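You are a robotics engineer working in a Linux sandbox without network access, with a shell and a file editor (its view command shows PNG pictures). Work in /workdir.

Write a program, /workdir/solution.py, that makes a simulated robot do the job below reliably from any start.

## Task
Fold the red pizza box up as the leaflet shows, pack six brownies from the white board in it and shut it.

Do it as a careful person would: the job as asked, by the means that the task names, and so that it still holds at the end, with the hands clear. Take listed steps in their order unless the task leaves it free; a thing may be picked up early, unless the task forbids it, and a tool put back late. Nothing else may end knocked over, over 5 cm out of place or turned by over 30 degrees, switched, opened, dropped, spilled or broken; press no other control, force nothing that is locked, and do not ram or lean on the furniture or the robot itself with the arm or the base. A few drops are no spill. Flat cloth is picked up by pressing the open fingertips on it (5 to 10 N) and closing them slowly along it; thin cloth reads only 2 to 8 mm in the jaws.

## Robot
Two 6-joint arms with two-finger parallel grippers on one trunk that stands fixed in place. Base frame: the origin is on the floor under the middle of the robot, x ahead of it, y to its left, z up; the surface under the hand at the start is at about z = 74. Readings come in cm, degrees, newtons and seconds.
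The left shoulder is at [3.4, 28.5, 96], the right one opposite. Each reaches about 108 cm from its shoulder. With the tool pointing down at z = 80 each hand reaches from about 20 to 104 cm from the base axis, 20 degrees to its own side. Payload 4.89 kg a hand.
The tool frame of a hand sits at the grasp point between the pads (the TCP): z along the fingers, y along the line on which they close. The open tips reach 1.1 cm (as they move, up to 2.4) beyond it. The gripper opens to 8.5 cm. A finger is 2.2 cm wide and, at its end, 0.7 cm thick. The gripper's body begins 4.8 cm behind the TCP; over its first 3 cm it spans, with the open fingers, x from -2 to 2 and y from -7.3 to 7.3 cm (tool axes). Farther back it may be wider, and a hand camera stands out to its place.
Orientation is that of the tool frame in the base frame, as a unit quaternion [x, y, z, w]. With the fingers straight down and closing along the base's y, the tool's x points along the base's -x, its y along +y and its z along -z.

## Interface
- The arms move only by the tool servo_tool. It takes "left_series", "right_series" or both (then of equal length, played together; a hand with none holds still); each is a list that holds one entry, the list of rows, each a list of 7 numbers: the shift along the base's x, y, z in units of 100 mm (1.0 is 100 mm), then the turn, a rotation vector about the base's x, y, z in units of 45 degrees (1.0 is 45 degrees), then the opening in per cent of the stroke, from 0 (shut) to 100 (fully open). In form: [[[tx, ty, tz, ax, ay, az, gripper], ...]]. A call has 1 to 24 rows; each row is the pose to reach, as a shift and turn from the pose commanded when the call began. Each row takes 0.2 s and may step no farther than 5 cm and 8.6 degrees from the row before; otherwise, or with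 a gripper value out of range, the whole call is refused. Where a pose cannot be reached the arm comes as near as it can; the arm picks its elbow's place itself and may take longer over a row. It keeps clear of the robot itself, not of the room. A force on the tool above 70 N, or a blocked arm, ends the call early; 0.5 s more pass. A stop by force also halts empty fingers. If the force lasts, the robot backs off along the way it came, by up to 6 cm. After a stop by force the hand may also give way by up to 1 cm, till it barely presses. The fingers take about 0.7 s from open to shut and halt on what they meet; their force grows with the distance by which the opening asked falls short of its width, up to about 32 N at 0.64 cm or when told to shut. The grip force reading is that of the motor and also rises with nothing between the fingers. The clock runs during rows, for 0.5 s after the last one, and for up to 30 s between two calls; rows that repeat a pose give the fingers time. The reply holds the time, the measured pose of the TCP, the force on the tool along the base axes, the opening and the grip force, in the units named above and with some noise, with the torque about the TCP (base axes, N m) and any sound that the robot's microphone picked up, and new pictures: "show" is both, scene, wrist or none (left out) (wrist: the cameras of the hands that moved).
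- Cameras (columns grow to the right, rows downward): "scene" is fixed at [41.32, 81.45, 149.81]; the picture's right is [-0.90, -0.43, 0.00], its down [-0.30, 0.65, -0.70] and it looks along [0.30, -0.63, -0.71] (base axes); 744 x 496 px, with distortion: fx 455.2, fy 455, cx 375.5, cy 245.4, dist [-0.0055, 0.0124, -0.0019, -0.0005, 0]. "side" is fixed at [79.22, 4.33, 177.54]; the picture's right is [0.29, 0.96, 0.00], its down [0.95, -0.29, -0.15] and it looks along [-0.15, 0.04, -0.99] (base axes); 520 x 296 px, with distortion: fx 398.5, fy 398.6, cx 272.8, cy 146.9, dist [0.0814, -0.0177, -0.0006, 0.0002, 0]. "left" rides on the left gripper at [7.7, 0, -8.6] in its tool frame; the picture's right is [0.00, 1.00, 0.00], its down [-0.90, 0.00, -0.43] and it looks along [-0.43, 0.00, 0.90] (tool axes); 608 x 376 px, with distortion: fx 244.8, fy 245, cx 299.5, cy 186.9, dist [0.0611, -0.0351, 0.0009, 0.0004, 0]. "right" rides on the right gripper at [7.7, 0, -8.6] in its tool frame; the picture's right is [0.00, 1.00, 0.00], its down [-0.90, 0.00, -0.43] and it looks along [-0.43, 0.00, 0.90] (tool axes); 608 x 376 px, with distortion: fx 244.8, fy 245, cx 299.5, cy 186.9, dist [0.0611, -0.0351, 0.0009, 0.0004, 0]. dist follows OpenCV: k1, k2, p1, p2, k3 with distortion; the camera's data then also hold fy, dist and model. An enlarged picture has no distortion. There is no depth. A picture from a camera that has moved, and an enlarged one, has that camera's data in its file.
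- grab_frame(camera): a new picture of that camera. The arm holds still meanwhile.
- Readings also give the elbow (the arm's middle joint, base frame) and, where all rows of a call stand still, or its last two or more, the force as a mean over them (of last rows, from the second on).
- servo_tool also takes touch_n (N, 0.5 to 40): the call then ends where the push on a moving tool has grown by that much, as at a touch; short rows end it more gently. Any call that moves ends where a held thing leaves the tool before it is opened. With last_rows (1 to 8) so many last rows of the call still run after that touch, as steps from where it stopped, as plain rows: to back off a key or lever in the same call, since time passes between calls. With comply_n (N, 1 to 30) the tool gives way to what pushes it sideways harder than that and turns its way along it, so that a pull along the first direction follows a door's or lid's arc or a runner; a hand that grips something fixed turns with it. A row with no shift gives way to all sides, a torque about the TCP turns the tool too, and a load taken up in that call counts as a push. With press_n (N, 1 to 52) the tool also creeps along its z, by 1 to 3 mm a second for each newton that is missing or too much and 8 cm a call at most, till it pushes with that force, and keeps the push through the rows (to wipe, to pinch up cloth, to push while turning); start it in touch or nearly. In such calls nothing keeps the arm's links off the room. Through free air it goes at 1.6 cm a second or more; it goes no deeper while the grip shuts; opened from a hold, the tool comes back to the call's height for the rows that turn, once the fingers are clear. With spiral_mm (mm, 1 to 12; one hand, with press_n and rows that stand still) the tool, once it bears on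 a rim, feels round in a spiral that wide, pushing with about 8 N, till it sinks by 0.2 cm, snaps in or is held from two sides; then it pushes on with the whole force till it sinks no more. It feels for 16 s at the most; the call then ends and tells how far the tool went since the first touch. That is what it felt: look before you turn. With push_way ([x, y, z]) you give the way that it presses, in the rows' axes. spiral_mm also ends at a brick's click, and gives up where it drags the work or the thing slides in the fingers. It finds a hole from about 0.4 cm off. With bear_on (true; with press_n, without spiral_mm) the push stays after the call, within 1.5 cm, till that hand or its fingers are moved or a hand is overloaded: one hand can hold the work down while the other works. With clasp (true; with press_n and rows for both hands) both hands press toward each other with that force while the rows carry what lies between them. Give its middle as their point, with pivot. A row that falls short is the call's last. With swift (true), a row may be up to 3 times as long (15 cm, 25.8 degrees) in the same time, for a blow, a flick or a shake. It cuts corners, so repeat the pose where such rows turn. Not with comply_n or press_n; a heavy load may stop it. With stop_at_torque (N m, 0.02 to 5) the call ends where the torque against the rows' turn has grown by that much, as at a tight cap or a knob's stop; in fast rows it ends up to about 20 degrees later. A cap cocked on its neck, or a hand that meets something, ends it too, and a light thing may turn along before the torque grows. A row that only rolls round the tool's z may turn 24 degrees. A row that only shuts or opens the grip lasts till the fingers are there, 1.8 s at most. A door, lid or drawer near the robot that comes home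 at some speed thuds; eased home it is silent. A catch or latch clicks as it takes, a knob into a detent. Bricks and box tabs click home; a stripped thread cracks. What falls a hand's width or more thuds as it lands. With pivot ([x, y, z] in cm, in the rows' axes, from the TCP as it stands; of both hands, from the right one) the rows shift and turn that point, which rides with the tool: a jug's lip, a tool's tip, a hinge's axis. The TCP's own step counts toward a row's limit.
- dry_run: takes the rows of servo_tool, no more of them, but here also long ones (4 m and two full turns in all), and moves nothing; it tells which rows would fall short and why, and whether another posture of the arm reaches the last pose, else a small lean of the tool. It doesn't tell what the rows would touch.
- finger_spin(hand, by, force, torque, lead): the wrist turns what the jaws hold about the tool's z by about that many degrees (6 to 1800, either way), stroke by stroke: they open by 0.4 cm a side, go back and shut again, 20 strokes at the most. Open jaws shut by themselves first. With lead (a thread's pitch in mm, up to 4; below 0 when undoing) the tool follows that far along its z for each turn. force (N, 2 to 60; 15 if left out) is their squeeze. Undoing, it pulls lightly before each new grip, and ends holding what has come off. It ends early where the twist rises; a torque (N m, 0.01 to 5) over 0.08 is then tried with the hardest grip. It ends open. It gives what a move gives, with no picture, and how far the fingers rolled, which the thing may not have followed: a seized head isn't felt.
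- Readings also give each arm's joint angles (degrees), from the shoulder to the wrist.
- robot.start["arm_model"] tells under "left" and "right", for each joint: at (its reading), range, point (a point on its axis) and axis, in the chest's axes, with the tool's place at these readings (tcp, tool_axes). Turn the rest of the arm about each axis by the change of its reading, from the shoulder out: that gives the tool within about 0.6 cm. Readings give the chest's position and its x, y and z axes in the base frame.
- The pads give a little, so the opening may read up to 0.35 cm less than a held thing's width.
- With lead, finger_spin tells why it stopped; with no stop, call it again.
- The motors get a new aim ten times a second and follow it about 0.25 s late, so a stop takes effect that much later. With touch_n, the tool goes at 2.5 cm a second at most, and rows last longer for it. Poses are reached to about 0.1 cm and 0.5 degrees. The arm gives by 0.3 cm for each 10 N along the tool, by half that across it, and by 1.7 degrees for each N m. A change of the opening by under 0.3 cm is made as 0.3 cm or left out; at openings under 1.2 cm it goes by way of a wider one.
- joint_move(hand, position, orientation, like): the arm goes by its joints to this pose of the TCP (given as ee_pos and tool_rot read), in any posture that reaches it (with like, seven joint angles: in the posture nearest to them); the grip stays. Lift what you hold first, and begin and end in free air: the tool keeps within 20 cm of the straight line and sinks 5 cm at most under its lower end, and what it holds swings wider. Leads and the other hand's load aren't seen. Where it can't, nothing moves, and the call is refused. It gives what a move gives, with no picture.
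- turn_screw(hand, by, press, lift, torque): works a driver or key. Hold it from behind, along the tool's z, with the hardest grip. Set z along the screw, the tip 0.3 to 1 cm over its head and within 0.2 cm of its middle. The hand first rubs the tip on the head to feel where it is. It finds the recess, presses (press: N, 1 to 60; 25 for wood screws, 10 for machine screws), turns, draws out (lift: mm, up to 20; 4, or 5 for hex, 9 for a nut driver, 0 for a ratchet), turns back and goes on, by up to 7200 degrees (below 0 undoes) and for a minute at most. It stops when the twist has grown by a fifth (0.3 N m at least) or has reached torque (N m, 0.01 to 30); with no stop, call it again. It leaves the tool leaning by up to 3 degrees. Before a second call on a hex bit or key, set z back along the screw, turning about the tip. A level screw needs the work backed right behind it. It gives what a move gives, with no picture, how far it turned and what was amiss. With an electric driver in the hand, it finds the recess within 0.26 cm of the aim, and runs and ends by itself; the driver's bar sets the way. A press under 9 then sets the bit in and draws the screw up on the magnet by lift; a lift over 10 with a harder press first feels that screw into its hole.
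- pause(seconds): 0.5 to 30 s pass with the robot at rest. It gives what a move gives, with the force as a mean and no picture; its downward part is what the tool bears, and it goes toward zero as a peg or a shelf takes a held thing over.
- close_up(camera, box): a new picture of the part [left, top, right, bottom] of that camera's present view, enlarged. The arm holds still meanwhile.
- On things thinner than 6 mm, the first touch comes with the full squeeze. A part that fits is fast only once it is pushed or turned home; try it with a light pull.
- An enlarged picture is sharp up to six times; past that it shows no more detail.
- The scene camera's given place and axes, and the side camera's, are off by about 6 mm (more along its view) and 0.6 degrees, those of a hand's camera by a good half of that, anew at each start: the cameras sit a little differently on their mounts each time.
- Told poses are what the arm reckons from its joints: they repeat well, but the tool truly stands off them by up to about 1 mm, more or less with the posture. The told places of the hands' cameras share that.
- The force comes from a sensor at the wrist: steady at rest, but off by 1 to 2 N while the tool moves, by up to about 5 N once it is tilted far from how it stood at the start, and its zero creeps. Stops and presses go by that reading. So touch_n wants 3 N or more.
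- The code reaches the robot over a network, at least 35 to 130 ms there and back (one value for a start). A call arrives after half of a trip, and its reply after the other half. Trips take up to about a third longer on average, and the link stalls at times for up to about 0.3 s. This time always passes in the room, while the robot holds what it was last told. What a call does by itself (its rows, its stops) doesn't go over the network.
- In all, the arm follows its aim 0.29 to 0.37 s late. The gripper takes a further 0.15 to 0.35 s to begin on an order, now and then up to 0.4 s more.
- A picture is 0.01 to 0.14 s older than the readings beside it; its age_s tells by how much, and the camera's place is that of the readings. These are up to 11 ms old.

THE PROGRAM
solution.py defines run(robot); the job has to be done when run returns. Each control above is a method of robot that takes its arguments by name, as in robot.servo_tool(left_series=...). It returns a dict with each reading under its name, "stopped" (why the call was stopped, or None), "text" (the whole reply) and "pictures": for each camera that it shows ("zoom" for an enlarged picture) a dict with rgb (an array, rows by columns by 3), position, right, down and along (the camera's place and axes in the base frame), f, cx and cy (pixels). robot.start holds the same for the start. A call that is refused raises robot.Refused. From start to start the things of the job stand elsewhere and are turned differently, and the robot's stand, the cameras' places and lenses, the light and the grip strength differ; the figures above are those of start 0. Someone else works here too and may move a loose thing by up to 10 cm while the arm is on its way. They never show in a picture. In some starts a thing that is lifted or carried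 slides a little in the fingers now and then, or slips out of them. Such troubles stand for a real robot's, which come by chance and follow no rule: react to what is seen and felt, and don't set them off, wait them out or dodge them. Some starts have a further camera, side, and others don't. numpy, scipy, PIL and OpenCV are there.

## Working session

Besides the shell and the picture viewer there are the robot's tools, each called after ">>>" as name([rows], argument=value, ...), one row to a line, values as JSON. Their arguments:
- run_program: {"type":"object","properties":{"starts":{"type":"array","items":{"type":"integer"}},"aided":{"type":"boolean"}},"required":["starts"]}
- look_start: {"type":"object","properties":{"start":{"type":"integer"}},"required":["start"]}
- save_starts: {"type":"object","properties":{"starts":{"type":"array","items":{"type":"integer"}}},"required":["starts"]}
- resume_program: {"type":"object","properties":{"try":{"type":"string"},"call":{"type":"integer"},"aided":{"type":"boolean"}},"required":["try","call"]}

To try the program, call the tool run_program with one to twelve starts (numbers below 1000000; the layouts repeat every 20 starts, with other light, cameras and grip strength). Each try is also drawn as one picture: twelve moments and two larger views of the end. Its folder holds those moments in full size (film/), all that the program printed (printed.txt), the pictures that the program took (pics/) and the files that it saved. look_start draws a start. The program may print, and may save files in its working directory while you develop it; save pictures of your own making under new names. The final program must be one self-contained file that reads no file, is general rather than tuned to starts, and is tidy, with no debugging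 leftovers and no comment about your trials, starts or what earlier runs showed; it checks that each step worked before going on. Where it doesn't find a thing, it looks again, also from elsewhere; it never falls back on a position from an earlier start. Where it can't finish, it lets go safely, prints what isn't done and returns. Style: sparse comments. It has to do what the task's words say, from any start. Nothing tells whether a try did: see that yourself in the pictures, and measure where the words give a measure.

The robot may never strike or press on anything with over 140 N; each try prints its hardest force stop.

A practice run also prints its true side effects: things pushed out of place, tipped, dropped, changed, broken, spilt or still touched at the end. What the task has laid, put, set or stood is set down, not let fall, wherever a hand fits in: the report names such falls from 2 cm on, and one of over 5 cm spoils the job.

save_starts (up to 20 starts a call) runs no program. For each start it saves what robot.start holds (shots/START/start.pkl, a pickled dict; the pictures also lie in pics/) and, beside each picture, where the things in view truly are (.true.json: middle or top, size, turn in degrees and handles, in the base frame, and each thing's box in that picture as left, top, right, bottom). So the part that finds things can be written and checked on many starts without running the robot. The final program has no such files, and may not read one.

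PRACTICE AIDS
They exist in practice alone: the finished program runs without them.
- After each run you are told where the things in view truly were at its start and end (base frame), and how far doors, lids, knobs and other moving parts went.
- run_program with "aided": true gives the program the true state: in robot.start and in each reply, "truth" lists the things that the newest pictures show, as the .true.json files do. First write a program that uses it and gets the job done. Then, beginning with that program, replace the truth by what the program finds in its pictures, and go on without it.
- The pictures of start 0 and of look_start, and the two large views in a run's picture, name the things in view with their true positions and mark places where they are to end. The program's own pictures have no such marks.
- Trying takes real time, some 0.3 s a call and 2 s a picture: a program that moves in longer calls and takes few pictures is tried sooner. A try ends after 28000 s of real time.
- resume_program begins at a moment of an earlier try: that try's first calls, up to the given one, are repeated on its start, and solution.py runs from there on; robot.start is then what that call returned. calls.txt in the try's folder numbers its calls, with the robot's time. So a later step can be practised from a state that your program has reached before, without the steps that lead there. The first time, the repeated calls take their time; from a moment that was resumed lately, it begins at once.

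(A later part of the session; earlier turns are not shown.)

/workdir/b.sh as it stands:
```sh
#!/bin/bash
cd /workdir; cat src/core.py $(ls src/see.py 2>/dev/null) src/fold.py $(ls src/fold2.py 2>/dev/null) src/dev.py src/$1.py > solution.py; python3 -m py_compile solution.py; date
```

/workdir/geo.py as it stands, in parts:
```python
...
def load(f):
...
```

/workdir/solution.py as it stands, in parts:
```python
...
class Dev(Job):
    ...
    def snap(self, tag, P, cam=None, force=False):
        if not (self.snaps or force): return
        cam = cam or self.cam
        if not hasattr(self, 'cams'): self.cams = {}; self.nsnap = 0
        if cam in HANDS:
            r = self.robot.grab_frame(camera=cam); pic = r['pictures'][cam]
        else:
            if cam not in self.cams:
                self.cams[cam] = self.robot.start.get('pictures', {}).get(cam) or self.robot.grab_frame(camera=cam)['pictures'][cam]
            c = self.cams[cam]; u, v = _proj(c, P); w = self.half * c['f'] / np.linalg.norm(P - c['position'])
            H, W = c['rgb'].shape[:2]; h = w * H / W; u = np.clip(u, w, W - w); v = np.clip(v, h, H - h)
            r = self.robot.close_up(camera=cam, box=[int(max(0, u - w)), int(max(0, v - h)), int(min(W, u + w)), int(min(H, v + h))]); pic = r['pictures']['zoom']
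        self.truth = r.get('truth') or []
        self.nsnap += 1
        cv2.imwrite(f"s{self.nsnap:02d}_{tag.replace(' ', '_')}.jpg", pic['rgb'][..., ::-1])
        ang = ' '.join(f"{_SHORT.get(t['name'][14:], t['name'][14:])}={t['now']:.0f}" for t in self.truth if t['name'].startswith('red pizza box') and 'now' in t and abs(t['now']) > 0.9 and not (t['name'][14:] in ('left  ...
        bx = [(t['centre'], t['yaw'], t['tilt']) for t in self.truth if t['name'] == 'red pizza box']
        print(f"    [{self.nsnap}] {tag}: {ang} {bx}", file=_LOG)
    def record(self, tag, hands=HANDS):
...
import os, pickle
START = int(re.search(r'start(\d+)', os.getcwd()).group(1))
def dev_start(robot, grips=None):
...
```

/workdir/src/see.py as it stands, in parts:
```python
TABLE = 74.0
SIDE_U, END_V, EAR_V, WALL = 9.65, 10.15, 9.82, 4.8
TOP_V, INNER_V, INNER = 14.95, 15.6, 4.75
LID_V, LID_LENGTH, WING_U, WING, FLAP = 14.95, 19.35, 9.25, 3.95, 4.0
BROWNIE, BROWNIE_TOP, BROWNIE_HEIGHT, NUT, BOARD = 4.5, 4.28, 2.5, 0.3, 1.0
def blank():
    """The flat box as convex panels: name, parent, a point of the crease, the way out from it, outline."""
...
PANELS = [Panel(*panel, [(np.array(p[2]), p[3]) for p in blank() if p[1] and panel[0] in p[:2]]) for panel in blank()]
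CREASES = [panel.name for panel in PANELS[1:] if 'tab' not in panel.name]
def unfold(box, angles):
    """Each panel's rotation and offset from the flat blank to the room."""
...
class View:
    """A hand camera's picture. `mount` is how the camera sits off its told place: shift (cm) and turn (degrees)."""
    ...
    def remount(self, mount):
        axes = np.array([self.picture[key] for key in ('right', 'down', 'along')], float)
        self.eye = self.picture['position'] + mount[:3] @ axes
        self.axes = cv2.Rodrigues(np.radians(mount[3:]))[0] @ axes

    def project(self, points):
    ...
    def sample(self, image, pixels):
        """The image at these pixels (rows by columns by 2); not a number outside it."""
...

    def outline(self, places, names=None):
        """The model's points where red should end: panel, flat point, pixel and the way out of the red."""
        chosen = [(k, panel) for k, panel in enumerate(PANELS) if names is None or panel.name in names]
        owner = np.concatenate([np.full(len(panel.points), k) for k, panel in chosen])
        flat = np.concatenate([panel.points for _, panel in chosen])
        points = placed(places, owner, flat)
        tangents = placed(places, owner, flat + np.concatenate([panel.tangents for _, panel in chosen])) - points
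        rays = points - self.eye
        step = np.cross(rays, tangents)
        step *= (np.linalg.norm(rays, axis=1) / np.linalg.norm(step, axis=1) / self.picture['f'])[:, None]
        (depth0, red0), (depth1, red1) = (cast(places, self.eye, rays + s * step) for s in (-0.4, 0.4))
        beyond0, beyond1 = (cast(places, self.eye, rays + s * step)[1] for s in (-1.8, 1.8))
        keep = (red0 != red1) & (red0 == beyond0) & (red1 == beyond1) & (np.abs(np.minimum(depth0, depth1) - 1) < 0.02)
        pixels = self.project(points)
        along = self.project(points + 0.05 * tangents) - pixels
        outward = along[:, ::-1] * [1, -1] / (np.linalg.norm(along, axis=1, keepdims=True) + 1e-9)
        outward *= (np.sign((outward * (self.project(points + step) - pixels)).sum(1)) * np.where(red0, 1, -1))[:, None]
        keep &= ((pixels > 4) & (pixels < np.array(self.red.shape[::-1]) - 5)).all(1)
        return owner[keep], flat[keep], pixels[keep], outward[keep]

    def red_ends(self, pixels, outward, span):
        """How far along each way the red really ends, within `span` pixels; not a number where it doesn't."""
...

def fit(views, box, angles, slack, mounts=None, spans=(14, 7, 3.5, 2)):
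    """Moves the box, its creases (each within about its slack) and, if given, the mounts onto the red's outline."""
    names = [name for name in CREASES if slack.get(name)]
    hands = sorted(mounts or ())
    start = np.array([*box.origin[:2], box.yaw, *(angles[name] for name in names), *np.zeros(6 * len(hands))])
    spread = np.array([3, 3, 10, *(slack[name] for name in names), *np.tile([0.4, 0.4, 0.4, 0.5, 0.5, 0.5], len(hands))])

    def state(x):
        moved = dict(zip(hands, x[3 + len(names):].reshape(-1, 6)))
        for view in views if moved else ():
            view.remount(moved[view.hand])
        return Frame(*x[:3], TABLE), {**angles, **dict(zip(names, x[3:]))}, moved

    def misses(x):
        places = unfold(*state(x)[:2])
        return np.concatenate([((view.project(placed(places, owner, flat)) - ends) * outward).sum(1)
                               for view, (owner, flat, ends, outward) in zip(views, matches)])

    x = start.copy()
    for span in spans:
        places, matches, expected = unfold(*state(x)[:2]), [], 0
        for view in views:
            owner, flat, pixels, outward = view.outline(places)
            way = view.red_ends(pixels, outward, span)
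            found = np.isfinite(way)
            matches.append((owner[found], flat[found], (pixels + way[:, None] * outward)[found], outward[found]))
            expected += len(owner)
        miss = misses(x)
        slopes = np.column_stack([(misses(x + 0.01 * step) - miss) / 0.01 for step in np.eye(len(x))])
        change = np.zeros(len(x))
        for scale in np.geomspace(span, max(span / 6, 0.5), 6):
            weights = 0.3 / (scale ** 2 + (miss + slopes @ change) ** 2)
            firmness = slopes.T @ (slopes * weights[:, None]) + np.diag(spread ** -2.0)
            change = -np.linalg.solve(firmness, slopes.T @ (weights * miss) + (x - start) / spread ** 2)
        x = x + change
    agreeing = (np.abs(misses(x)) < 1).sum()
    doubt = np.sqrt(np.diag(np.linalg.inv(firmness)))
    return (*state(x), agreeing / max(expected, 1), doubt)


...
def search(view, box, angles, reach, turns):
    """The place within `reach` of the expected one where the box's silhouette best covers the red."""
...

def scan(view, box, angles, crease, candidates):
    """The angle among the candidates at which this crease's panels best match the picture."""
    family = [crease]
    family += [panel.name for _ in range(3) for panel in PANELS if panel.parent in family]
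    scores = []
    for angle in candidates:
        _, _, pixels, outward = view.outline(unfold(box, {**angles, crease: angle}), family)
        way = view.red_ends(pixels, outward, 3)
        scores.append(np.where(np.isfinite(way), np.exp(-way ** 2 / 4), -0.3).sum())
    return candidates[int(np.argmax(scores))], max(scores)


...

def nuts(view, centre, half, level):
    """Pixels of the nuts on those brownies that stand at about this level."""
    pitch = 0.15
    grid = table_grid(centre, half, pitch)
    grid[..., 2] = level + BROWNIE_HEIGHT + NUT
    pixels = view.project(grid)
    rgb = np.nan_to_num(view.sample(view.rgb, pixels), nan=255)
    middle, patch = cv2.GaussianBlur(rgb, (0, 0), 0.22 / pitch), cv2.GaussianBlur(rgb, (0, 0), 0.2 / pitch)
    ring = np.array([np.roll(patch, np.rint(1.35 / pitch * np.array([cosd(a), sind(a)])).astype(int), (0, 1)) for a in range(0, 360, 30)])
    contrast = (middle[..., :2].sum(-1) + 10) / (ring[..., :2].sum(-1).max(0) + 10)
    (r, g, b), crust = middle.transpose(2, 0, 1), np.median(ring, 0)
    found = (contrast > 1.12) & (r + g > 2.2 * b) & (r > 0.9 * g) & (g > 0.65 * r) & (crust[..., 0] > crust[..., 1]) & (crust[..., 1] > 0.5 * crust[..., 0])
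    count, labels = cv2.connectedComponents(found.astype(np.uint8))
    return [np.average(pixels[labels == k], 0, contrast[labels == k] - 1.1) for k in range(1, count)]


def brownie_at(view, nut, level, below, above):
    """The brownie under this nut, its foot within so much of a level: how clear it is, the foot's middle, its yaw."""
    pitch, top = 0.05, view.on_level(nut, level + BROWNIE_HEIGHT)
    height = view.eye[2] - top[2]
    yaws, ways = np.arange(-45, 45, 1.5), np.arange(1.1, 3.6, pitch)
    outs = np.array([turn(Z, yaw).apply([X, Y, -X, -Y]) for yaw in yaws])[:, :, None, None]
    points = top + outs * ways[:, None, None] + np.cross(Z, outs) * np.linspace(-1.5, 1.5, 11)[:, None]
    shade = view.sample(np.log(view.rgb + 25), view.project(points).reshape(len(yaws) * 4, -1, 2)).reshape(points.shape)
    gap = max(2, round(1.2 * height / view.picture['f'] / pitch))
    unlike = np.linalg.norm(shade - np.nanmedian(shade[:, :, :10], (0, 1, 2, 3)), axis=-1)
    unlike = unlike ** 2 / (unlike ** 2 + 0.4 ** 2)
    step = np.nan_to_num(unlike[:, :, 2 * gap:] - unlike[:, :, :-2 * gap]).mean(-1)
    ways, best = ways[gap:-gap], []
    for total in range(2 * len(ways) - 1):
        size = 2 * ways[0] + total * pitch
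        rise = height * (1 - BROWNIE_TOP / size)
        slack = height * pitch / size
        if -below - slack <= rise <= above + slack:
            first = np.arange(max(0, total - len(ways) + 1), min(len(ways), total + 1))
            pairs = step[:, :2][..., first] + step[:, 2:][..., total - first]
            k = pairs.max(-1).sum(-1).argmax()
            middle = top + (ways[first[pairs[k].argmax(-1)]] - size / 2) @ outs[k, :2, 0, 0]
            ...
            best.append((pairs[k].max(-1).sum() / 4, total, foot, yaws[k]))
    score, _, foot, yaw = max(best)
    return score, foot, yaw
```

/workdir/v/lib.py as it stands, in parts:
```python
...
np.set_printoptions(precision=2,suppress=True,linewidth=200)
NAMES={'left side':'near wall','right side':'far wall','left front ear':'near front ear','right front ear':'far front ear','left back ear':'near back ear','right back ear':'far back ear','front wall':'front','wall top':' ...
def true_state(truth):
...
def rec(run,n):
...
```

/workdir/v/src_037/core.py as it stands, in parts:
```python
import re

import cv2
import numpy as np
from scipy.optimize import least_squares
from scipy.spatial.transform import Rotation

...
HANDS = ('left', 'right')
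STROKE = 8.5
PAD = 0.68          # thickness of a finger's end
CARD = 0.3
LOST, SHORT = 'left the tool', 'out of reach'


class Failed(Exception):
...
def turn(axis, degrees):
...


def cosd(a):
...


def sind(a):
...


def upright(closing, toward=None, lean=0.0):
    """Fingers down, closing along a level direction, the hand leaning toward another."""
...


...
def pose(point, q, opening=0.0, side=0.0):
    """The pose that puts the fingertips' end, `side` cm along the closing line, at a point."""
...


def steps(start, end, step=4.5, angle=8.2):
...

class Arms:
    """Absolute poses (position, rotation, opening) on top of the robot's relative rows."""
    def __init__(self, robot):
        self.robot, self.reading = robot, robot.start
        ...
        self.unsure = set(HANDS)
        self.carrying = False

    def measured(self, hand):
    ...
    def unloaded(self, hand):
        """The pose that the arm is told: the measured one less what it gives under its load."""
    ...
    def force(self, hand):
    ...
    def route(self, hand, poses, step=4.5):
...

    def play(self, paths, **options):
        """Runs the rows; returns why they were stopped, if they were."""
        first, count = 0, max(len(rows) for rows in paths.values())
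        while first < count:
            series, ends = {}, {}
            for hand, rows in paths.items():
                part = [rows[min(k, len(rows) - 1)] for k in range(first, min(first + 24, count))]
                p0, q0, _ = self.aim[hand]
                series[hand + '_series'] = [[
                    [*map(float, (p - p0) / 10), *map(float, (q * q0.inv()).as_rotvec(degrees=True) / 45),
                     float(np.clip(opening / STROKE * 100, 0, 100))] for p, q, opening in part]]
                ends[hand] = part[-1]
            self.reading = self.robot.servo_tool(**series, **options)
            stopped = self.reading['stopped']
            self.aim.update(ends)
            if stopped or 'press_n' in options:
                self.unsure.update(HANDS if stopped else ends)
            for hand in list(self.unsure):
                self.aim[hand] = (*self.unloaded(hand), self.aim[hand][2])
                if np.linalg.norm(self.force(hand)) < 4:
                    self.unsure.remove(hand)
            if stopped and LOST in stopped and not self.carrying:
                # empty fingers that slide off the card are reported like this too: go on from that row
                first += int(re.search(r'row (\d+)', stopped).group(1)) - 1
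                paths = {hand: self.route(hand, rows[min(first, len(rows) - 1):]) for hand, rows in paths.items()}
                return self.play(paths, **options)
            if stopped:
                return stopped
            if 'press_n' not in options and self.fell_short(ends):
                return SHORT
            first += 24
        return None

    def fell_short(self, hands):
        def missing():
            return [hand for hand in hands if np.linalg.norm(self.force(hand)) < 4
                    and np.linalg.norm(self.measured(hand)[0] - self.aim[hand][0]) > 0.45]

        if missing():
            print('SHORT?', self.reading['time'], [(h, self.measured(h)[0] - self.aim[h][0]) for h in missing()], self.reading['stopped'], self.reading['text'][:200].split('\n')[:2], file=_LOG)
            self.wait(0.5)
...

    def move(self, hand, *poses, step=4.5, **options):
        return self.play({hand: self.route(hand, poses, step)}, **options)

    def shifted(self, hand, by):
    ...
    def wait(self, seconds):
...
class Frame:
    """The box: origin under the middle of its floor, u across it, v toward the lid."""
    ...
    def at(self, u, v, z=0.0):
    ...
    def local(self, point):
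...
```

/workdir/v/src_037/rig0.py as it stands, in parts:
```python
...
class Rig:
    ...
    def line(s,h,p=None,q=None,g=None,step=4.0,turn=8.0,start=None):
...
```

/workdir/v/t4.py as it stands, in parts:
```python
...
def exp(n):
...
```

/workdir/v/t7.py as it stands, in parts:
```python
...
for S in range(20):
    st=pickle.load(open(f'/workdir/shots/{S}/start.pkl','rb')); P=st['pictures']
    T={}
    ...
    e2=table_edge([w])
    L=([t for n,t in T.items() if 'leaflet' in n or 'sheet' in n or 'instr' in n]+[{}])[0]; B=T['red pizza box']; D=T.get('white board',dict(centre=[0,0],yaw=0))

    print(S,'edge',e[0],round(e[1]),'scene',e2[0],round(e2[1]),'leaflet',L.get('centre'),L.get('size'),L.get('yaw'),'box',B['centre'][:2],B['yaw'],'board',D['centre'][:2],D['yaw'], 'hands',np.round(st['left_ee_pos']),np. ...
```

```bash
cd /workdir; grep -h -E "lid up|lid rest|behind" runs/03[3-7]_*/log.txt | cut -c1-220 | head -30; echo; cat runs/037_start7/log.txt | cut -c1-200; echo; cat runs/034_start*/log.txt runs/03[5-7]*/log.txt | grep -o -E "\] (in row|the|force|stopped|a )[^=]*" | sed 's/[0-9.]\+/N/g' | cut -c1-110 | sort | uniq -c | sort -rn | head
```

```text
254 behind l tip=[-0.04 32.    1.39] F=[ 0.1  0.2 -0.2] op=0.0 gf=26.3 oF=[-1.  1. 19.] 
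257 lid up l tip=[-0.03 10.01 15.34] F=[-0.5  1.1 -0.3] op=0.0 gf=23.1 oF=[-1. -1. 19.] 
247 behind l tip=[-0.07 32.01  1.39] F=[-1.4 -1.  -1.9] op=0.0 gf=24.8 oF=[ 0.  1. 20.] 
251 lid up l tip=[-0.03 10.12 15.35] F=[-0.7  0.2 -1.7] op=0.0 gf=21.0 oF=[ 0. -0. 19.] 
251 behind l tip=[-0.04 32.12  1.41] F=[-1.5  0.6  0. ] op=0.0 gf=23.9 oF=[ 2.  0. 19.] 
255 lid up l tip=[-0.01 10.12 15.33] F=[-1.5  2.2 -0.8] op=0.0 gf=20.3 oF=[ 2. -0. 20.] 
255 behind l tip=[ 0.01 32.11  1.42] F=[2.7 4.  0. ] op=0.0 gf=24.1 oF=[ 2.  3. 19.] 
259 lid up l tip=[-0.01 10.1  15.31] F=[ 1.5  3.8 -0.6] op=0.0 gf=20.1 oF=[ 1.  0. 19.] 
305 behind l tip=[-0.09 32.06  1.4 ] F=[-0.4 -0.2 -0.4] op=0.0 gf=26.5 oF=[-1.  3. 20.] 
309 lid up l tip=[-0.02  5.51 14.  ] F=[-0.2  2.3 -0.2] op=0.0 gf=23.3 oF=[-2.  1. 20.] 
    [12] lid up: TOP=92 IN=87 FW=89 lid flap=100 LF=90 RF=90 LS=90 RS=90 [([63.2, 13.9, 74.1], 0.0, 0)]
401 behind wings l tip=[ 8.25 21.85 26.59] F=[ 0.5  0.6 -1.4] op=0.0 gf=26.3 oF=[-0.  0.  1.] 
401 behind wings r tip=[-4.28  6.11 26.16] F=[-0.2  0.   0.6] op=0.0 gf=26.4 oF=[ 1.  1. -1.] 
    [16] behind wings: lid flap=100 RW=57 LID=12 LW=57 LB=92 LS=90 BW=39 RB=90 [([63.2, 13.9, 74.1], 0.0, 0)]
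317 behind l tip=[-0.04 32.07  1.41] F=[-0.7 -2.4  1.5] op=0.0 gf=20.5 oF=[ 1.  1. 20.] 
322 lid up l tip=[-0.04  5.52 14.  ] F=[-0.3  0.3  2.1] op=0.0 gf=15.9 oF=[ 1. -2. 20.] 
    [12] lid up: TOP=92 IN=87 FW=89 lid flap=100 LF=90 RF=90 LS=90 RS=90 [([63.6, 13.9, 74.1], 1.0, 0)]
421 behind wings l tip=[ 8.33 21.93 26.57] F=[-1.3 -0.2 -1.3] op=0.0 gf=21.0 oF=[2. 0. 0.] 
421 behind wings r tip=[-4.4   6.35 26.17] F=[1.6 0.1 0.3] op=0.0 gf=21.1 oF=[-1. -0. -1.] 
    [16] behind wings: lid flap=100 RW=62 LID=13 LW=6 LB=93 LS=90 BW=39 RB=91 [([63.6, 13.9, 74.1], 1.0, 0)]
313 behind l tip=[-0.1  32.1   1.39] F=[-1.1  0.7  0.3] op=0.0 gf=27.7 oF=[-1.  3. 20.] 
317 lid up l tip=[ 0.01  5.5  13.93] F=[-0.8  1.9  0. ] op=0.0 gf=24.5 oF=[-2.  1. 20.] 
    [12] lid up: TOP=92 IN=87 FW=89 lid flap=100 LF=90 RF=90 LS=90 RS=90 [([62.5, 5.5, 74.1], 0.0, 0)]
416 behind wings l tip=[ 8.92 21.37 26.56] F=[ 0.2  0.8 -1.6] op=0.0 gf=27.6 oF=[-1.  0.  1.] 
416 behind wings r tip=[-6.18  9.55 26.24] F=[-1.1  0.5  0.8] op=0.0 gf=21.2 oF=[ 0.  1. -2.] 
    [16] behind wings: lid flap=100 RW=61 LW=65 LID=12 LB=90 LS=90 BW=39 RB=90 [([62.5, 5.5, 74.1], 0.0, 0)]
315 behind l tip=[-0.05 32.12  1.36] F=[-0.3  0.1 -0.6] op=0.0 gf=22.7 oF=[ 3.  3. 19.] 
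319 lid up l tip=[-0.05  5.46 13.96] F=[1.3 1.4 1.3] op=0.0 gf=18.2 oF=[ 2.  0. 20.] 
    [12] lid up: TOP=93 IN=87 FW=89 lid flap=100 LF=90 RF=90 LS=90 RS=90 [([52.3, 6.1, 74.1], 0.0, 0)]
415 behind wings l tip=[14.24 19.09 13.8 ] F=[ 0.1 -1.2  0.2] op=0.0 gf=22.6 oF=[ 0. -0. -0.] 

    [1] resumed: lid flap=100 LB=91 RB=91 [([52.3, 6.1, 74.1], 0.0, 0)]
    box [52.3  6.1 74. ] 0.0
    [-37.4, 3.7, 0.0, 103.6, 71.1, 52.6, 39.8] [52.4, 42.11, 105.35] [29.2, 19.1, 0.0, 99.7, 118.8, 89.9, 29.1]
415 lid up l tip=[-0.    7.91 15.95] F=[-0.2  1.2 -0.2] op=0.0 gf=18.6 oF=[1. 0. 0.] 
    [2] lid up: LID=21 lid flap=100 LW=61 RW=58 BW=87 LB=91 RB=91 [([52.3, 6.1, 74.1], 0.0, 0)]
417 cradled l tip=[ 9.36  5.6  15.23] F=[-0.2 -0.4  1. ] op=4.84 gf=0.5 oF=[1. 0. 0.] 
    [3] cradled: RW=58 LID=23 lid flap=100 LW=61 RB=91 BW=89 [([52.5, 6.1, 74.1], -1.0, 0)]
421 squeezed l tip=[ 7.03  5.66 15.24] F=[ 4.5 -0.5  0.8] op=4.77 gf=4.7 oF=[-5.  0.  1.] 
421 squeezed r tip=[-10.11   3.94  14.87] F=[-5.3  0.1  1.1] op=0.0 gf=21.2 oF=[ 4. -0.  1.] 
    [4] squeezed: RW=93 LW=106 LID=24 lid flap=100 RB=91 LB=91 [([51.8, 6.0, 74.1], -1.0, 0)]
423 carried l tip=[ 7.01  2.8  13.7 ] F=[5.4 0.8 0.8] op=4.68 gf=3.3 oF=[-4.  0.  1.] 
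423 carried r tip=[-10.05   1.16  12.91] F=[-4.2  0.3  1. ] op=0.0 gf=21.0 oF=[5. 1. 1.] 
    [5] carried: RW=93 LW=107 LID=35 lid flap=100 RB=91 LB=91 [([51.9, 5.8, 74.1], -2.0, 0)]
425 carried l tip=[ 6.93  0.35 11.39] F=[ 5.  -0.3  3.7] op=4.68 gf=3.1 oF=[-4.  0. -2.] 
425 carried r tip=[-10.05  -1.07  10.2 ] F=[-3.8  0.3 -1.7] op=0.0 gf=20.9 oF=[ 5. -0.  4.] 
    [6] carried: RW=92 LW=107 LID=50 lid flap=100 RB=91 [([51.9, 5.5, 74.1], -2.0, 0)]
426 carried l tip=[ 6.87 -0.81  9.09] F=[2.9 0.  3.3] op=4.68 gf=2.8 oF=[-4. -1.  0.] 
426 carried r tip=[-10.07  -2.05   7.69] F=[-3.7 -0.7  0.4] op=0.0 gf=21.2 oF=[3. 0. 3.] 
    [7] carried: RW=92 LW=106 LID=63 lid flap=100 RB=91 [([51.9, 5.5, 74.1], -2.0, 0)]
    [8] let go: RW=87 LW=87 LID=64 RB=91 lid flap=100 [([52.5, 5.5, 74.1], -2.0, 0)]
    [9] over: LID=64 lid flap=100 LW=87 RW=87 BW=90 [([52.5, 5.5, 74.1], -2.0, 0)]
434 lid down l tip=[-0.03 -1.59  8.92] F=[ 0.4 -0.3  2.6] op=0.0 gf=18.1 oF=[ 1. -0.  0.] 
    [10] lid down: LID=71 lid flap=100 LW=87 RW=87 [([52.5, 5.5, 74.1], -2.0, 0)]
436 lid down l tip=[ 0.01 -2.1   6.87] F=[-0.3  0.8  1.7] op=0.0 gf=17.8 oF=[1. 0. 0.] 
    [11] lid down: LID=81 lid flap=100 LW=88 RW=88 [([52.5, 5.5, 74.1], -2.0, 0)]
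440 pressed l tip=[ 0.03 -2.23  4.79] F=[-1.4  1.3 10.9] op=0.0 gf=18.1 oF=[ 1. -0.  0.] 
    [12] pressed: LID=92 lid flap=100 LW=88 RW=88 [([52.5, 5.5, 74.1], -2.0, 0)]
441 lid free l tip=[-0.03 -2.24  7.35] F=[ 0.3 -0.2 -0.4] op=0.0 gf=21.9 oF=[ 1. -0.  0.] 
    [13] lid free: LID=92 lid flap=100 LW=88 RW=88 [([52.5, 5.5, 74.1], -2.0, 0)]
    [14] end: LW=88 LID=92 BW=90 lid flap=100 [([52.5, 5.5, 74.1], -2.0, 0)]
    [15] end: LW=88 LID=92 BW=90 lid flap=100 [([52.5, 5.5, 74.1], -2.0, 0)]

      5 ] stopped in row N (left hand): the force on the tool changed 
```

```bash
cd /workdir; cut -c1-200 runs/034_start7/log.txt | head -90; tail -8 runs/034_start51/log.txt | cut -c1-200; tail -8 runs/034_start1/log.txt | cut -c1-200
```

```text
    [1] start:  [([56.3, 22.0, 74.1], 31.0, 0)]
    box [56.3 22.  74. ] 30.48
    6 brownies
    box [56.3 22.  74. ] 30.5
15 bear r tip=[-0.   -3.59  0.79] F=[ 1.2  1.7 34.3] op=3.13 gf=4.4 oF=[-0. -1.  0.] 
    [2] held:  [([56.3, 22.0, 74.1], 31.0, 0)]
    box [56.3 22.  74. ] 30.52
22 table l tip=[-16.29   0.97   0.02] F=[-0.9 -0.7  2.3] op=0.0 gf=22.9 oF=[ 1.  2. 34.] 
24 edge l tip=[-14.97   1.01   0.01] F=[-11.7  -2.7   4.3] op=0.0 gf=21.9 oF=[ 2.  2. 34.] 
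27 risen l tip=[-13.92   1.13   2.17] F=[-13.3   2.2   0.3] op=0.0 gf=23.1 oF=[ 5.  2. 32.] 
    felt -0.59 -0.33
33 peak l tip=[-7.54  1.    2.84] F=[-5.4  1.4  1.4] op=0.0 gf=22.5 oF=[ 4.  1. 33.] 
    [3] side: LS=76 [([56.6, 22.1, 74.1], 30.0, 0)]
    box [56.6 22.1 74. ] 29.74
48 wall held l tip=[-10.03   3.99   2.42] F=[-2.6  0.7  0.4] op=0.31 gf=22.3 oF=[ 3.  1. 33.] 
    [4] squared: LS=76 [([53.0, 15.8, 74.2], 0.0, 0)]
    box [53.  15.8 74. ] -0.18
63 bear r tip=[-0.08 -3.52  0.79] F=[ 0.4  6.3 33.8] op=3.07 gf=3.4 oF=[-0. -0. -1.] 
68 table l tip=[16.24  1.    0.02] F=[-1.1 -0.2  1.7] op=0.0 gf=23.0 oF=[-2.  5. 34.] 
70 edge l tip=[14.88  1.02  0.05] F=[14.2 -0.3  0.5] op=0.0 gf=22.0 oF=[-3.  4. 35.] 
73 risen l tip=[13.93  1.05  2.48] F=[12.8  1.5  1. ] op=0.0 gf=22.2 oF=[-3.  3. 35.] 
    felt -0.4 -0.47
79 peak l tip=[7.72 1.02 2.77] F=[5.4 0.2 1.6] op=0.0 gf=22.6 oF=[-1.  3. 35.] 
    [5] sides: LS=76 RS=76 [([52.9, 15.7, 74.1], 0.0, 0)]
    box [52.9 15.7 74. ] 0.4
99 ear l tip=[7.86 6.42 2.35] F=[-0.4  0.7  0.8] op=0.0 gf=22.0 oF=[-1.  1. 35.] 
109 ear l tip=[-7.81  6.5   2.35] F=[0.6 0.5 0.2] op=0.0 gf=22.8 oF=[-0.  4. 35.] 
    [6] back ears: LS=69 RS=69 LB=91 [([52.9, 15.7, 74.1], 0.0, 0)]
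    box [52.9 15.7 74. ] 0.38
124 bear l tip=[-0.08  6.59  0.65] F=[-1.8 -2.4 31.4] op=2.29 gf=6.6 oF=[ 0. -1.  0.] 
    [7] swapped: LB=91 RB=92 LS=69 RS=69 [([52.9, 15.6, 74.1], 0.0, 0)]
    box [52.9 15.6 74. ] 0.34
133 ear r tip=[ 6.49 -7.9   2.46] F=[ 0.1 -0.7 -0.8] op=0.0 gf=22.3 oF=[-2. -4. 30.] 
142 ear r tip=[-6.52 -7.84  2.36] F=[ 1.4 -0.3 -0.5] op=0.0 gf=22.5 oF=[-2. -3. 31.] 
    [8] ears: LB=91 RB=92 LS=72 RS=72 LF=75 RF=74 [([52.9, 15.7, 74.1], 0.0, 0)]
    box [52.9 15.7 74. ] 0.39
150 table r tip=[ -0.01 -22.13   0.  ] F=[ 0.8 -2.   2.3] op=0.0 gf=21.7 oF=[-2. -3. 30.] 
152 edge r tip=[ -0.   -20.77   0.  ] F=[  1.3 -12.5   2.8] op=0.0 gf=21.1 oF=[-2. -2. 30.] 
155 risen r tip=[  0.01 -19.77   2.45] F=[  1.3 -13.9   3.3] op=0.0 gf=21.5 oF=[-0.  3. 28.] 
    felt -0.52 -0.44
158 curled r tip=[ -0.02 -20.72   4.05] F=[ 0.7 -0.  -0.3] op=0.0 gf=22.1 oF=[-1.  4. 29.] 
159 astride r tip=[  0.03 -17.21   2.11] F=[ 1.1  0.2 -0.2] op=6.04 gf=0.1 oF=[-1.  4. 29.] 
162 pinched r tip=[ -0.03 -15.72   2.62] F=[0.4 2.  0.6] op=0.28 gf=23.2 oF=[-1.  3. 29.] 
165 front up r tip=[-0.01 -9.37  7.38] F=[ 2.4 -6.3 -3.4] op=0.28 gf=23.4 oF=[-1.  2. 30.] 
    [9] raised: LB=91 RB=92 IN=29 LS=71 RS=71 TOP=6 FW=45 [([52.9, 15.9, 74.1], 0.0, 0)]
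    box [52.9 15.9 74. ] 0.35
176 roll r tip=[-3.48 -7.09  7.01] F=[ 0.9  0.8 10.5] op=0.0 gf=18.0 oF=[-0.  1. 29.] 
181 taken l tip=[ 5.03 -5.85  6.74] F=[-2.2  4.5 14.5] op=0.0 gf=17.4 oF=[ 2. -0.  1.] 
187 roll l tip=[ 5.43 -7.15  4.82] F=[-0.1 16.9 43.7] op=0.0 gf=18.3 oF=[ 1. -6. -1.] 
192 pinched r tip=[-4.96 -9.86  2.6 ] F=[ 0.8 -0.6  0.3] op=2.57 gf=21.7 oF=[-0.  0.  0.] 
194 pinched r tip=[-4.99 -9.85  2.54] F=[ 0.5  0.2 -0.8] op=1.24 gf=17.5 oF=[0. 0. 0.] 
196 bearing r tip=[-4.94 -9.93  2.34] F=[-5.1 -7.9 24. ] op=0.93 gf=27.6 oF=[0. 0. 0.] 
198 touch l tip=[ 5.94 -9.69  5.44] F=[0.  0.6 0.9] op=0.0 gf=18.2 oF=[-4. -6. 24.] stopped in row 4 (left hand): the force on the tool changed 
200 pressed l tip=[ 5.98 -9.67  4.99] F=[-14.4   5.9  50.9] op=0.0 gf=18.0 oF=[-0. -7. 24.]  heard: click, click
202 pressed l tip=[ 6.   -9.67  5.  ] F=[-10.7   4.3  45.5] op=0.0 gf=18.0 oF=[-0. -7. 24.] 
    [10] dragged: TOP=93 LF=90 FW=89 IN=86 RF=90 LS=90 [([52.4, 6.6, 74.2], 1.0, 0)]
    box [52.4  6.6 74. ] 0.64
225 bear r tip=[-0.1  17.97  0.74] F=[-0.3  4.  36.7] op=3.13 gf=5.6 oF=[ 1. -0.  0.] 
229 table l tip=[-15.02  24.06  -0.19] F=[ 0.4 -0.1  0.3] op=0.0 gf=22.7 oF=[-1.  3. 38.] 
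231 edge l tip=[-13.27  24.06  -0.24] F=[-13.7   3.1   3.3] op=0.0 gf=22.3 oF=[ 6.  1. 36.] 
234 risen l tip=[-12.21  24.11   1.62] F=[-14.7   4.1   0. ] op=0.0 gf=22.4 oF=[ 6. -2. 38.] 
    felt -1.23 -0.81
239 peak l tip=[-7.88 24.04  2.61] F=[-5.5 -0.2 -0.6] op=0.0 gf=22.9 oF=[ 6. -2. 38.] 
248 table l tip=[14.99 24.01  0.01] F=[0.7 0.8 2. ] op=0.0 gf=22.6 oF=[ 6. -2. 38.] 
250 edge l tip=[14.05 24.14  0.06] F=[15.1  2.5  0.8] op=0.0 gf=22.5 oF=[ 2. -3. 39.] 
252 risen l tip=[13.09 24.18  2.05] F=[15.1  2.7  2.4] op=0.0 gf=22.9 oF=[ 0. -3. 39.] 
    felt -0.1 -0.05
258 peak l tip=[ 9.17 24.04  2.67] F=[ 5.6 -0.8 -0.5] op=0.0 gf=22.2 oF=[ 1. -3. 39.] 
267 table l tip=[ 0.06 40.1   0.  ] F=[0.8 0.6 2. ] op=0.0 gf=22.5 oF=[ 1. -2. 39.] 
269 edge l tip=[ 0.05 38.52  0.02] F=[-1.8 15.8  1. ] op=0.0 gf=22.6 oF=[ 1. -3. 39.] 
272 risen l tip=[ 0.09 37.72  2.05] F=[-1.5 15.   4.1] op=0.0 gf=22.5 oF=[ 1. -4. 39.] 
    felt -0.58 -0.69
279 peak l tip=[ 0.09 31.67  0.62] F=[-0.5  2.3  5.2] op=0.0 gf=22.3 oF=[ 2. -2. 39.] 
294 bear r tip=[ 0.02 -3.03  0.9 ] F=[ 3.3  3.1 21.2] op=2.91 gf=1.6 oF=[ 0. -0.  0.] 
    [11] wings: IN=86 FW=89 TOP=93 RF=90 LF=90 RS=90 LS=90 RB=92 [([52.4, 6.3, 74.1], 0.0, 0)]
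    box [52.4  6.3 74. ] 0.0
301 flap held l tip=[-0.05 34.06  1.43] F=[ 0.3 -2.5  0.2] op=0.28 gf=22.9 oF=[ 4.  4. 19.] 
307 lid lifted l tip=[-0.05 21.65 21.09] F=[ 0.1 -1.9 -6.8] op=0.31 gf=22.5 oF=[ 3.  4. 21.] 
315 behind l tip=[-0.05 32.12  1.36] F=[-0.3  0.1 -0.6] op=0.0 gf=22.7 oF=[ 3.  3. 19.] 
319 lid up l tip=[-0.05  5.46 13.96] F=[1.3 1.4 1.3] op=0.0 gf=18.2 oF=[ 2.  0. 20.] 
    [12] lid up: TOP=93 IN=87 FW=89 lid flap=100 LF=90 RF=90 LS=90 RS=90 [([52.3, 6.1, 74.1], 0.0, 0)]
    box [52.3  6.1 74. ] 0.0
    [13] board: lid flap=100 TOP=93 FW=89 IN=87 LF=90 RF=90 [([52.3, 6.1, 74.1], 0.0, 0)]
    box [52.3  6.1 74. ] 0.0
342 brownie r tip=[  1.62 -20.5    1.57] F=[1.4 0.1 0.6] op=4.25 gf=1.0 oF=[ 0.  0. -1.] 
346 set r tip=[5.39 4.05 0.85] F=[ 0.9 -0.4  0.5] op=4.25 gf=1.1 oF=[ 0. -0. -1.] 
355 brownie r tip=[  9.5  -21.36   1.52] F=[ 1.7 -0.6  0.3] op=4.19 gf=0.8 oF=[ 0.  0. -1.] 
358 set r tip=[0.02 4.02 0.8 ] F=[ 1.1  0.2 -1.1] op=4.19 gf=0.8 oF=[ 0.  0. -1.] 
366 brownie r tip=[ 17.51 -22.25   1.5 ] F=[ 1.5 -0.2 -0.8] op=4.25 gf=0.6 oF=[-0. -0. -1.] 
370 set r tip=[-5.41  4.01  0.76] F=[ 1.1 -0.1  0.2] op=4.25 gf=1.1 oF=[-0. -0. -1.] 
    box [63.4 14.4 74. ] 0.42
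223 bear r tip=[-0.01 18.03  0.72] F=[-0.6  6.2 37.4] op=3.24 gf=5.4 oF=[-0. -0.  0.] 
227 table l tip=[-15.01  24.01  -0.17] F=[-0.3  0.4  0.1] op=0.0 gf=23.6 oF=[-0.  6. 37.] 
229 edge l tip=[-13.84  23.99  -0.18] F=[-19.3   3.4   3. ] op=0.0 gf=22.9 oF=[-0.  7. 37.] 
231 risen l tip=[-12.14  23.98   1.71] F=[-0.2  0.4 -0.9] op=0.0 gf=23.6 oF=[ 4.  4. 36.] 
    felt -1.25 -0.32
    FAILED flap slipped
    [11] failed: LB=91 RB=92 LS=90 [([63.4, 14.3, 74.2], -1.0, 0)]
    [2] held:  [([56.5, 30.4, 74.1], -3.0, 0)]
    box [56.5 30.4 74. ] -3.08
23 table l tip=[-16.2    1.     0.02] F=[ 0.3 -1.1  1.8] op=0.0 gf=20.3 oF=[-1.  0. 35.] 
25 edge l tip=[-14.92   1.01  -0.01] F=[-11.7   0.5   6.7] op=0.0 gf=19.9 oF=[-0.  1. 34.] 
28 risen l tip=[-13.17   1.02   2.25] F=[ 0.2  0.6 -1.6] op=0.0 gf=19.4 oF=[ 4. -0. 33.] 
    felt -1.28 -0.38
    FAILED flap slipped
    [3] failed: LS=2 [([56.9, 30.3, 74.1], -4.0, 0)]
```

```bash
cd /workdir; cat > v/t8.py <<'EOF'
exec(open('/workdir/v/t4.py').read().split("H={")[0])
C=[(4,'left',['near wall','far wall']),(5,'left',['near wall','far wall']),(7,'left',['far wall','near back ear','far back ear']),(8,'left',['near back ear','far back ear']),(9,'right',['near front ear','far front ear']),(10,'right',['near front ear','far front ear','inner','front']),(11,'right',['front','inner']),(12,'left',['near wing','far wing','flap']),(13,'left',['near wing','far wing','flap','back']),(14,'right',['back']),(22,'left',['back','lid'])]
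for n,h,cs in C:
  out=[]
  for run in ('034_start7','034_start11','034_start31','034_start4'):
    m=pickle.load(open(f'/workdir/runs/{run}/mounts.pkl','rb'))
    r=rec(run,n); tb,ta=true_state(r['truth']); a=exp(n)
    v=View(h,r['pics'][h],m[h])
    slack={k:(8 if a[k] and not (n>=12 and ('wall' in k or 'front' in k or k in ('top','inner'))) else 0) for k in CREASES}
    for c in cs:
        a0={**a,c:a[c] or 70}
        b,aa,_,q,d=fit([v],tb,a0,slack)
        t=time.time(); s=scan(v,b,aa,c,np.arange(0,121,4)); 
        out.append((c,f'{s[0]}/{round(ta[c]) if c in ta else "~"+str(a[c])}({s[1]:.0f})'))
  for c in cs: print(n,c,*[o for k,o in out if k==c],round(time.time()-t,2))
EOF
python3 v/t8.py
```

```text
4 near wall 0/0(34) 0/0(33) 0/0(32) 0/0(44) 0.15
4 far wall 0/0(32) 0/0(40) 4/0(33) 0/0(33) 0.15
5 near wall 76/76(39) 76/77(32) 76/78(35) 76/76(38) 0.12
5 far wall 0/0(31) 0/0(32) 0/0(33) 0/0(33) 0.12
7 far wall 76/76(38) 76/75(36) 76/76(39) 76/75(38) 0.11
7 near back ear 0/~0.0(8) 0/~0.0(8) 0/~0.0(7) 0/~0.0(8) 0.11
7 far back ear 0/~0.0(8) 0/~0.0(8) 0/~0.0(8) 0/~0.0(8) 0.11
8 near back ear 92/91(10) 92/92(11) 92/93(13) 92/91(11) 0.08
8 far back ear 92/~91(11) 92/~91(11) 92/~91(11) 92/~91(12) 0.08
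9 near front ear 0/~0.0(9) 0/~0.0(10) 0/~0.0(9) 0/~0.0(10) 0.09
9 far front ear 0/~0.0(12) 0/~0.0(13) 0/~0.0(13) 0/~0.0(13) 0.09
10 near front ear 72/75(9) 76/75(10) 76/75(12) 76/75(8) 0.12
10 far front ear 72/74(8) 76/75(8) 76/75(10) 76/75(9) 0.12
10 inner 4/~0.0(34) 8/~0.0(37) 8/~0.0(34) 8/~0.0(35) 0.12
10 front 0/~0.0(15) 0/~0.0(14) 0/~0.0(14) 0/~0.0(14) 0.12
11 front 44/45(14) 44/44(13) 44/45(13) 44/45(14) 0.13
11 inner 32/29(15) 32/30(14) 32/31(17) 32/32(16) 0.13
12 near wing 8/~0.0(10) 8/~0.0(10) 8/~0.0(10) 8/~0.0(10) 0.1
12 far wing 0/~0.0(22) 0/~0.0(22) 0/~0.0(21) 0/~0.0(21) 0.1
12 flap 4/~0.0(27) 4/~0.0(27) 4/~0.0(27) 4/~0.0(27) 0.1
13 near wing 60/~58(19) 56/~58(23) 8/~58(38) 64/~58(23) 0.14
13 far wing 56/~58(26) 56/~58(28) 60/~58(26) 60/~58(26) 0.14
13 flap 100/~100(14) 100/~100(16) 100/~100(18) 100/~100(16) 0.14
13 back 36/~0.0(4) 0/~0.0(16) 0/~0.0(10) 0/~0.0(12) 0.14
14 back 40/~39(9) 40/~39(9) 40/~39(9) 40/~39(9) 0.15
22 back 40/39(16) 40/39(17) 36/39(18) 36/39(17) 0.29
22 lid 12/12(70) 8/12(67) 8/13(58) 12/12(82) 0.29
```

```bash
cd /workdir; mkdir -p v/src_038pre; cp src/*.py v/src_038pre/; python3 - <<'EOF'
s=open('src/core.py').read()
i=s.index('    def play(self'); j=s.index('    def move(self')
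s=s[:i]+'''    def play(self, paths, **options):
        """Runs rows for one hand or both; tells whether a touch ended them."""
        while paths:
            done, series, ends = min(24, max(map(len, paths.values()))), {}, {}
            for hand, rows in paths.items():
                part = [rows[min(k, len(rows) - 1)] for k in range(done)]
                p0, q0, _ = self.aim[hand]
                series[hand + '_series'] = [[
                    [*map(float, (p - p0) / 10), *map(float, (q * q0.inv()).as_rotvec(degrees=True) / 45),
                     float(np.clip(opening / STROKE * 100, 0, 100))] for p, q, opening in part]]
                ends[hand] = part[-1]
            self.reading = self.robot.servo_tool(**series, **options)
            self.clicks += sum(line.count('click') for line in self.reading['text'].splitlines() if 'heard' in line)
            stopped = self.reading['stopped']
            self.aim.update(ends)
            if stopped or 'press_n' in options:
                self.unsure.update(HANDS if stopped else ends)
            self.catch_up(ends)
            if stopped and 'left the tool' in stopped and not self.carrying:
                # empty fingers that slide off the card are reported like this too
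                row = re.search(r'row (\\d+)', stopped)
                done = int(row.group(1)) - 1 if row else 0
            elif stopped and 'touch_n' in options and 'left the tool' not in stopped:
                return True
            elif stopped:
                raise Failed(stopped)
            if done >= max(map(len, paths.values())):
                break
            paths = {hand: self.route(hand, rows[min(done, len(rows) - 1):]) for hand, rows in paths.items()}
        return False

    def catch_up(self, moved):
        """Takes over where the arms are really told to be, after a stop, a press or a pose out of reach."""
        for hand in HANDS:
            free = np.linalg.norm(self.force(hand)) < 4
            short = hand in moved and free and np.linalg.norm(self.measured(hand)[0] - self.aim[hand][0]) > 0.45
            if short and hand not in self.unsure:
                self.wait(0.5)
                short = np.linalg.norm(self.measured(hand)[0] - self.aim[hand][0]) > 0.45
                note('SHORT' if short else 'late', hand, self.reading['time'], self.measured(hand)[0] - self.aim[hand][0], self.aim[hand][0])
            if short or hand in self.unsure:
                self.aim[hand] = (*self.unloaded(hand), self.aim[hand][2])
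            if free:
                self.unsure.discard(hand)

    def together(self, *stations):
        """Both hands go through these pairs of poses, in step."""
        paths, last = {hand: [] for hand in HANDS}, self.aim
        for station in stations:
            parts = {hand: steps(last[hand], station[hand]) for hand in HANDS}
            count = max(map(len, parts.values()))
            for hand in HANDS:
                paths[hand] += parts[hand] + parts[hand][-1:] * (count - len(parts[hand]))
            last = station
        self.play(paths)

    def grip(self, hand, opening):
        self.play({hand: [(*self.aim[hand][:2], opening)]})

    def press(self, hand, newtons, rows, **options):
        self.play({hand: [self.aim[hand]] * rows}, press_n=newtons, push_way=[0, 0, -1], **options)

'''+s[j:]
s=s.replace("        self.carrying = False\n","        self.carrying, self.clicks = False, 0\n").replace("LOST, SHORT = 'left the tool', 'out of reach'\n","")
s+='''
    def apart(self, other):
        """How far the corners of the floor lie from those of another frame, at most."""
        return max(np.linalg.norm(self.at(u, v) - other.at(u, v)) for u in (-10, 10) for v in (-10, 10))
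'''
open('src/core.py','w').write(s)

s=open('src/see.py').read()
s=s.replace('''def fit(views, box, angles, slack, mounts=None, spans=(14, 7, 3.5, 2)):
    """Moves the box, its creases (each within about its slack) and, if given, the mounts onto the red's outline."""
    names = [name for name in CREASES if slack.get(name)]
    hands = sorted(mounts or ())
    start = np.array([*box.origin[:2], box.yaw, *(angles[name] for name in names), *np.zeros(6 * len(hands))])
    spread = np.array([3, 3, 10, *(slack[name] for name in names), *np.tile([0.4, 0.4, 0.4, 0.5, 0.5, 0.5], len(hands))])
''','''def family(crease):
    """A crease's panel and all that hang on it."""
    return [crease] + [name for panel in PANELS if panel.parent == crease for name in family(panel.name)]


Match = namedtuple('Match', 'agreeing expected box angles mounts doubt')


def fit(views, box, angles, names=(), hands=(), ignored=(), spans=(14, 7, 3.5, 2)):
    """Moves the box, the named creases and these hands' camera mounts till the outline lies on that of the red."""
    start = np.array([*box.origin[:2], box.yaw, *(angles[name] for name in names), *np.zeros(6 * len(hands))])
    spread = np.array([3, 3, 10, *[8] * len(names), *[0.4, 0.4, 0.4, 0.5, 0.5, 0.5] * len(hands)])
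    panels = [panel.name for panel in PANELS if panel.name not in ignored]
''')
s=s.replace("view.outline(places)\n            way","view.outline(places, panels)\n            way")
s=s.replace('''    agreeing = (np.abs(misses(x)) < 1).sum()
    doubt = np.sqrt(np.diag(np.linalg.inv(firmness)))
    return (*state(x), agreeing / max(expected, 1), doubt)
''','''    doubt = np.sqrt(np.diag(np.linalg.inv(firmness))[:3]) @ [1, 1, 0.25]
    return Match((np.abs(misses(x)) < 1.3).sum(), expected, *state(x), doubt)
''')
s=s.replace("def outline(self, places, names=None):","def outline(self, places, names):").replace("if names is None or panel.name in names]","if panel.name in names]")
i=s.index('def scan('); j=s.index('def nuts(')
s=s[:i]+'''def scan(view, box, angles, crease):
    """The angle at which a crease's panels best match the picture."""
    def score(angle):
        _, _, pixels, outward = view.outline(unfold(box, {**angles, crease: angle}), family(crease))
        way = view.red_ends(pixels, outward, 3)
        return np.where(np.isfinite(way), np.exp(-way ** 2 / 4), -0.3).sum()

    return float(max(range(0, 121, 4), key=score))


def table_edge(views):
    """The x at which the grey floor gives way to the wooden top, or None."""
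    xs, rise = np.arange(15, 70, 0.25), 0
    for view in views:
        ys = view.eye[1] + np.arange(-24, 24, 0.5)
        pixels = view.project(np.stack([*np.meshgrid(xs, ys, indexing='ij'), np.full((len(xs), len(ys)), TABLE)], -1))
        r, _, b = view.sample(np.where((view.red | view.dark)[..., None], np.nan, view.rgb), pixels).transpose(2, 0, 1)
        warmth = (r - b) / (r + b + 20)
        rise = rise + np.nansum(np.clip((warmth[4:] - warmth[:-4]) / 0.08, -1, 1), 1)
    rise = np.convolve(rise, [0.25, 0.5, 0.25], 'same')
    return xs[2 + rise.argmax()] if rise.max() > 60 else None


'''+s[j:]
s=s.replace('''    score, _, foot, yaw = max(best)
    return score, foot, yaw
''','''    score, _, foot, yaw = max(best)
    return Brownie(score, foot, yaw)


def brownies(view, centre, half, level, below=0.0, above=0.0):
    """The brownies seen within `half` of a point, the clearest first."""
    found = []
    candidates = [brownie_at(view, nut, level, below, above) for nut in nuts(view, centre, half, level)]
    for brownie in sorted(candidates, key=lambda b: -b.score):
        if brownie.score > 0.3 and all(np.linalg.norm((brownie.foot - other.foot)[:2]) > 3 for other in found):
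            found.append(brownie)
    return found
''').replace('def nuts(',"Brownie = namedtuple('Brownie', 'score foot yaw')\n\n\ndef nuts(")
s=s.replace('''"""The brownie under this nut, its foot within so much of a level: how clear it is, the foot's middle, its yaw."""''','''"""Fits a square top round a nut; its size tells the height of the foot, within so much of a level."""''')
open('src/see.py','w').write(s)
s=open('src/core.py').read()
s=s.replace("import re\n","import re\nfrom collections import namedtuple\n").replace("from scipy.optimize import least_squares\n","")
open('src/core.py','w').write(s)
EOF
cat > src/fold.py <<'EOF'

SHOULDER = {'left': np.array([6, 42, 96]), 'right': np.array([6, -42, 96])}
SIDES = {-1: 'near', 1: 'far'}
LEAN = 15
FINGER = np.array([(0, 0), (0, 0.65), (0.42, 0.65), (0.67, 1.1), (0.67, 3.7)])  # its back: out and up from the tip
LATCHED = {'front': 89.5, 'top': 92.5, 'inner': 87.0, 'near wall': 89.5, 'far wall': 89.5,
           'near front ear': 90.0, 'far front ear': 90.0}
SHUT = {'back': 90.0, 'lid': 91.0, 'near wing': 88.0, 'far wing': 88.0}
SLOTS = [(u, v) for v in (4.0, -2.9) for u in (5.4, 0.0, -5.4)]
SQUEEZE, WIDE = 4.1, 6.2

Spot = namedtuple('Spot', 'hand u v height yaw')  # where a hand looks from, in the box's frame
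OVER_BACK, OVER_FRONT = Spot('left', 0, 16, 22, -90), Spot('right', 0, -14, 18, 0)
OVER_LID, OVER_FLAP = Spot('left', 0, 31, 22, -90), Spot('left', 0, 32, 20, 0)
OVER_FLOOR, OVER_TOP = Spot('right', -2, -8, 18, 0), Spot('left', -2, 8, 24, 0)


def finger_on_flap(angle, length, radius, lean):
    """Where the tip's leading edge is (outward and up from the crease) when the finger backs a flap."""
    along, normal = np.array([cosd(angle), sind(angle)]), np.array([sind(angle), -cosd(angle)])
    shape = np.concatenate([np.linspace(a, b, 12) for a, b in zip(FINGER, FINGER[1:])])
    shape = shape[:, :1] * [-cosd(lean), sind(lean)] + shape[:, 1:] * [sind(lean), cosd(lean)]
    if angle > 150 + lean:
        shape = shape[:1]
    near = shape[radius + shape @ along <= length]
    return radius * along + (CARD / 2 - (near @ normal).min()) * normal


class Job:
    def __init__(self, robot):
        self.robot, self.arms = robot, Arms(robot)
        self.mounts = {hand: np.zeros(6) for hand in HANDS}
        self.box, self.angles, self.fixed = None, dict.fromkeys(CREASES, 0.0), {}
        self.edge = self.board = self.board_reach = self.holder = None

    # Looking

    def view(self, hand):
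        return View(hand, self.robot.grab_frame(camera=hand)['pictures'][hand], self.mounts[hand])

    def locate(self, view, *creases, share=0.55):
        """Updates the box's place and folds from a picture, these creases afresh; tells whether it could."""
        unknown = [name for crease in creases for name in family(crease)]
        springy = [name for name in CREASES if (self.angles[name] or name in creases) and name not in self.fixed]
        matches = []
        for box in (self.box, search(view, self.box, self.angles, 13, range(-36, 37, 4))):
            if matches and box.apart(matches[0].box) < 1.5:
                break
            angles = self.angles
            if creases:
                rough = fit([view], box, angles, [name for name in springy if name not in unknown], ignored=unknown)
                box, angles = rough.box, dict(rough.angles)
                for crease in creases:
                    angles[crease] = scan(view, box, angles, crease)
            matches.append(fit([view], box, angles, springy, spans=(5, 3, 2) if creases else (14, 7, 3.5, 2)))
        best = max(matches, key=lambda match: match.agreeing)
        self.compare(view, best, creases)
        if best.agreeing < max(40, share * best.expected) or best.doubt > 0.5:
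            return False
        self.box = best.box
        self.angles = {name: angle if angle > 3 else 0.0 for name, angle in best.angles.items()}
        return True

    def stance(self, spot):
        closing = turn(Z, self.box.yaw + spot.yaw).apply(Y)
        return pose(self.box.at(spot.u, spot.v, spot.height), upright(closing), STROKE)

    def look(self, spot, *creases):
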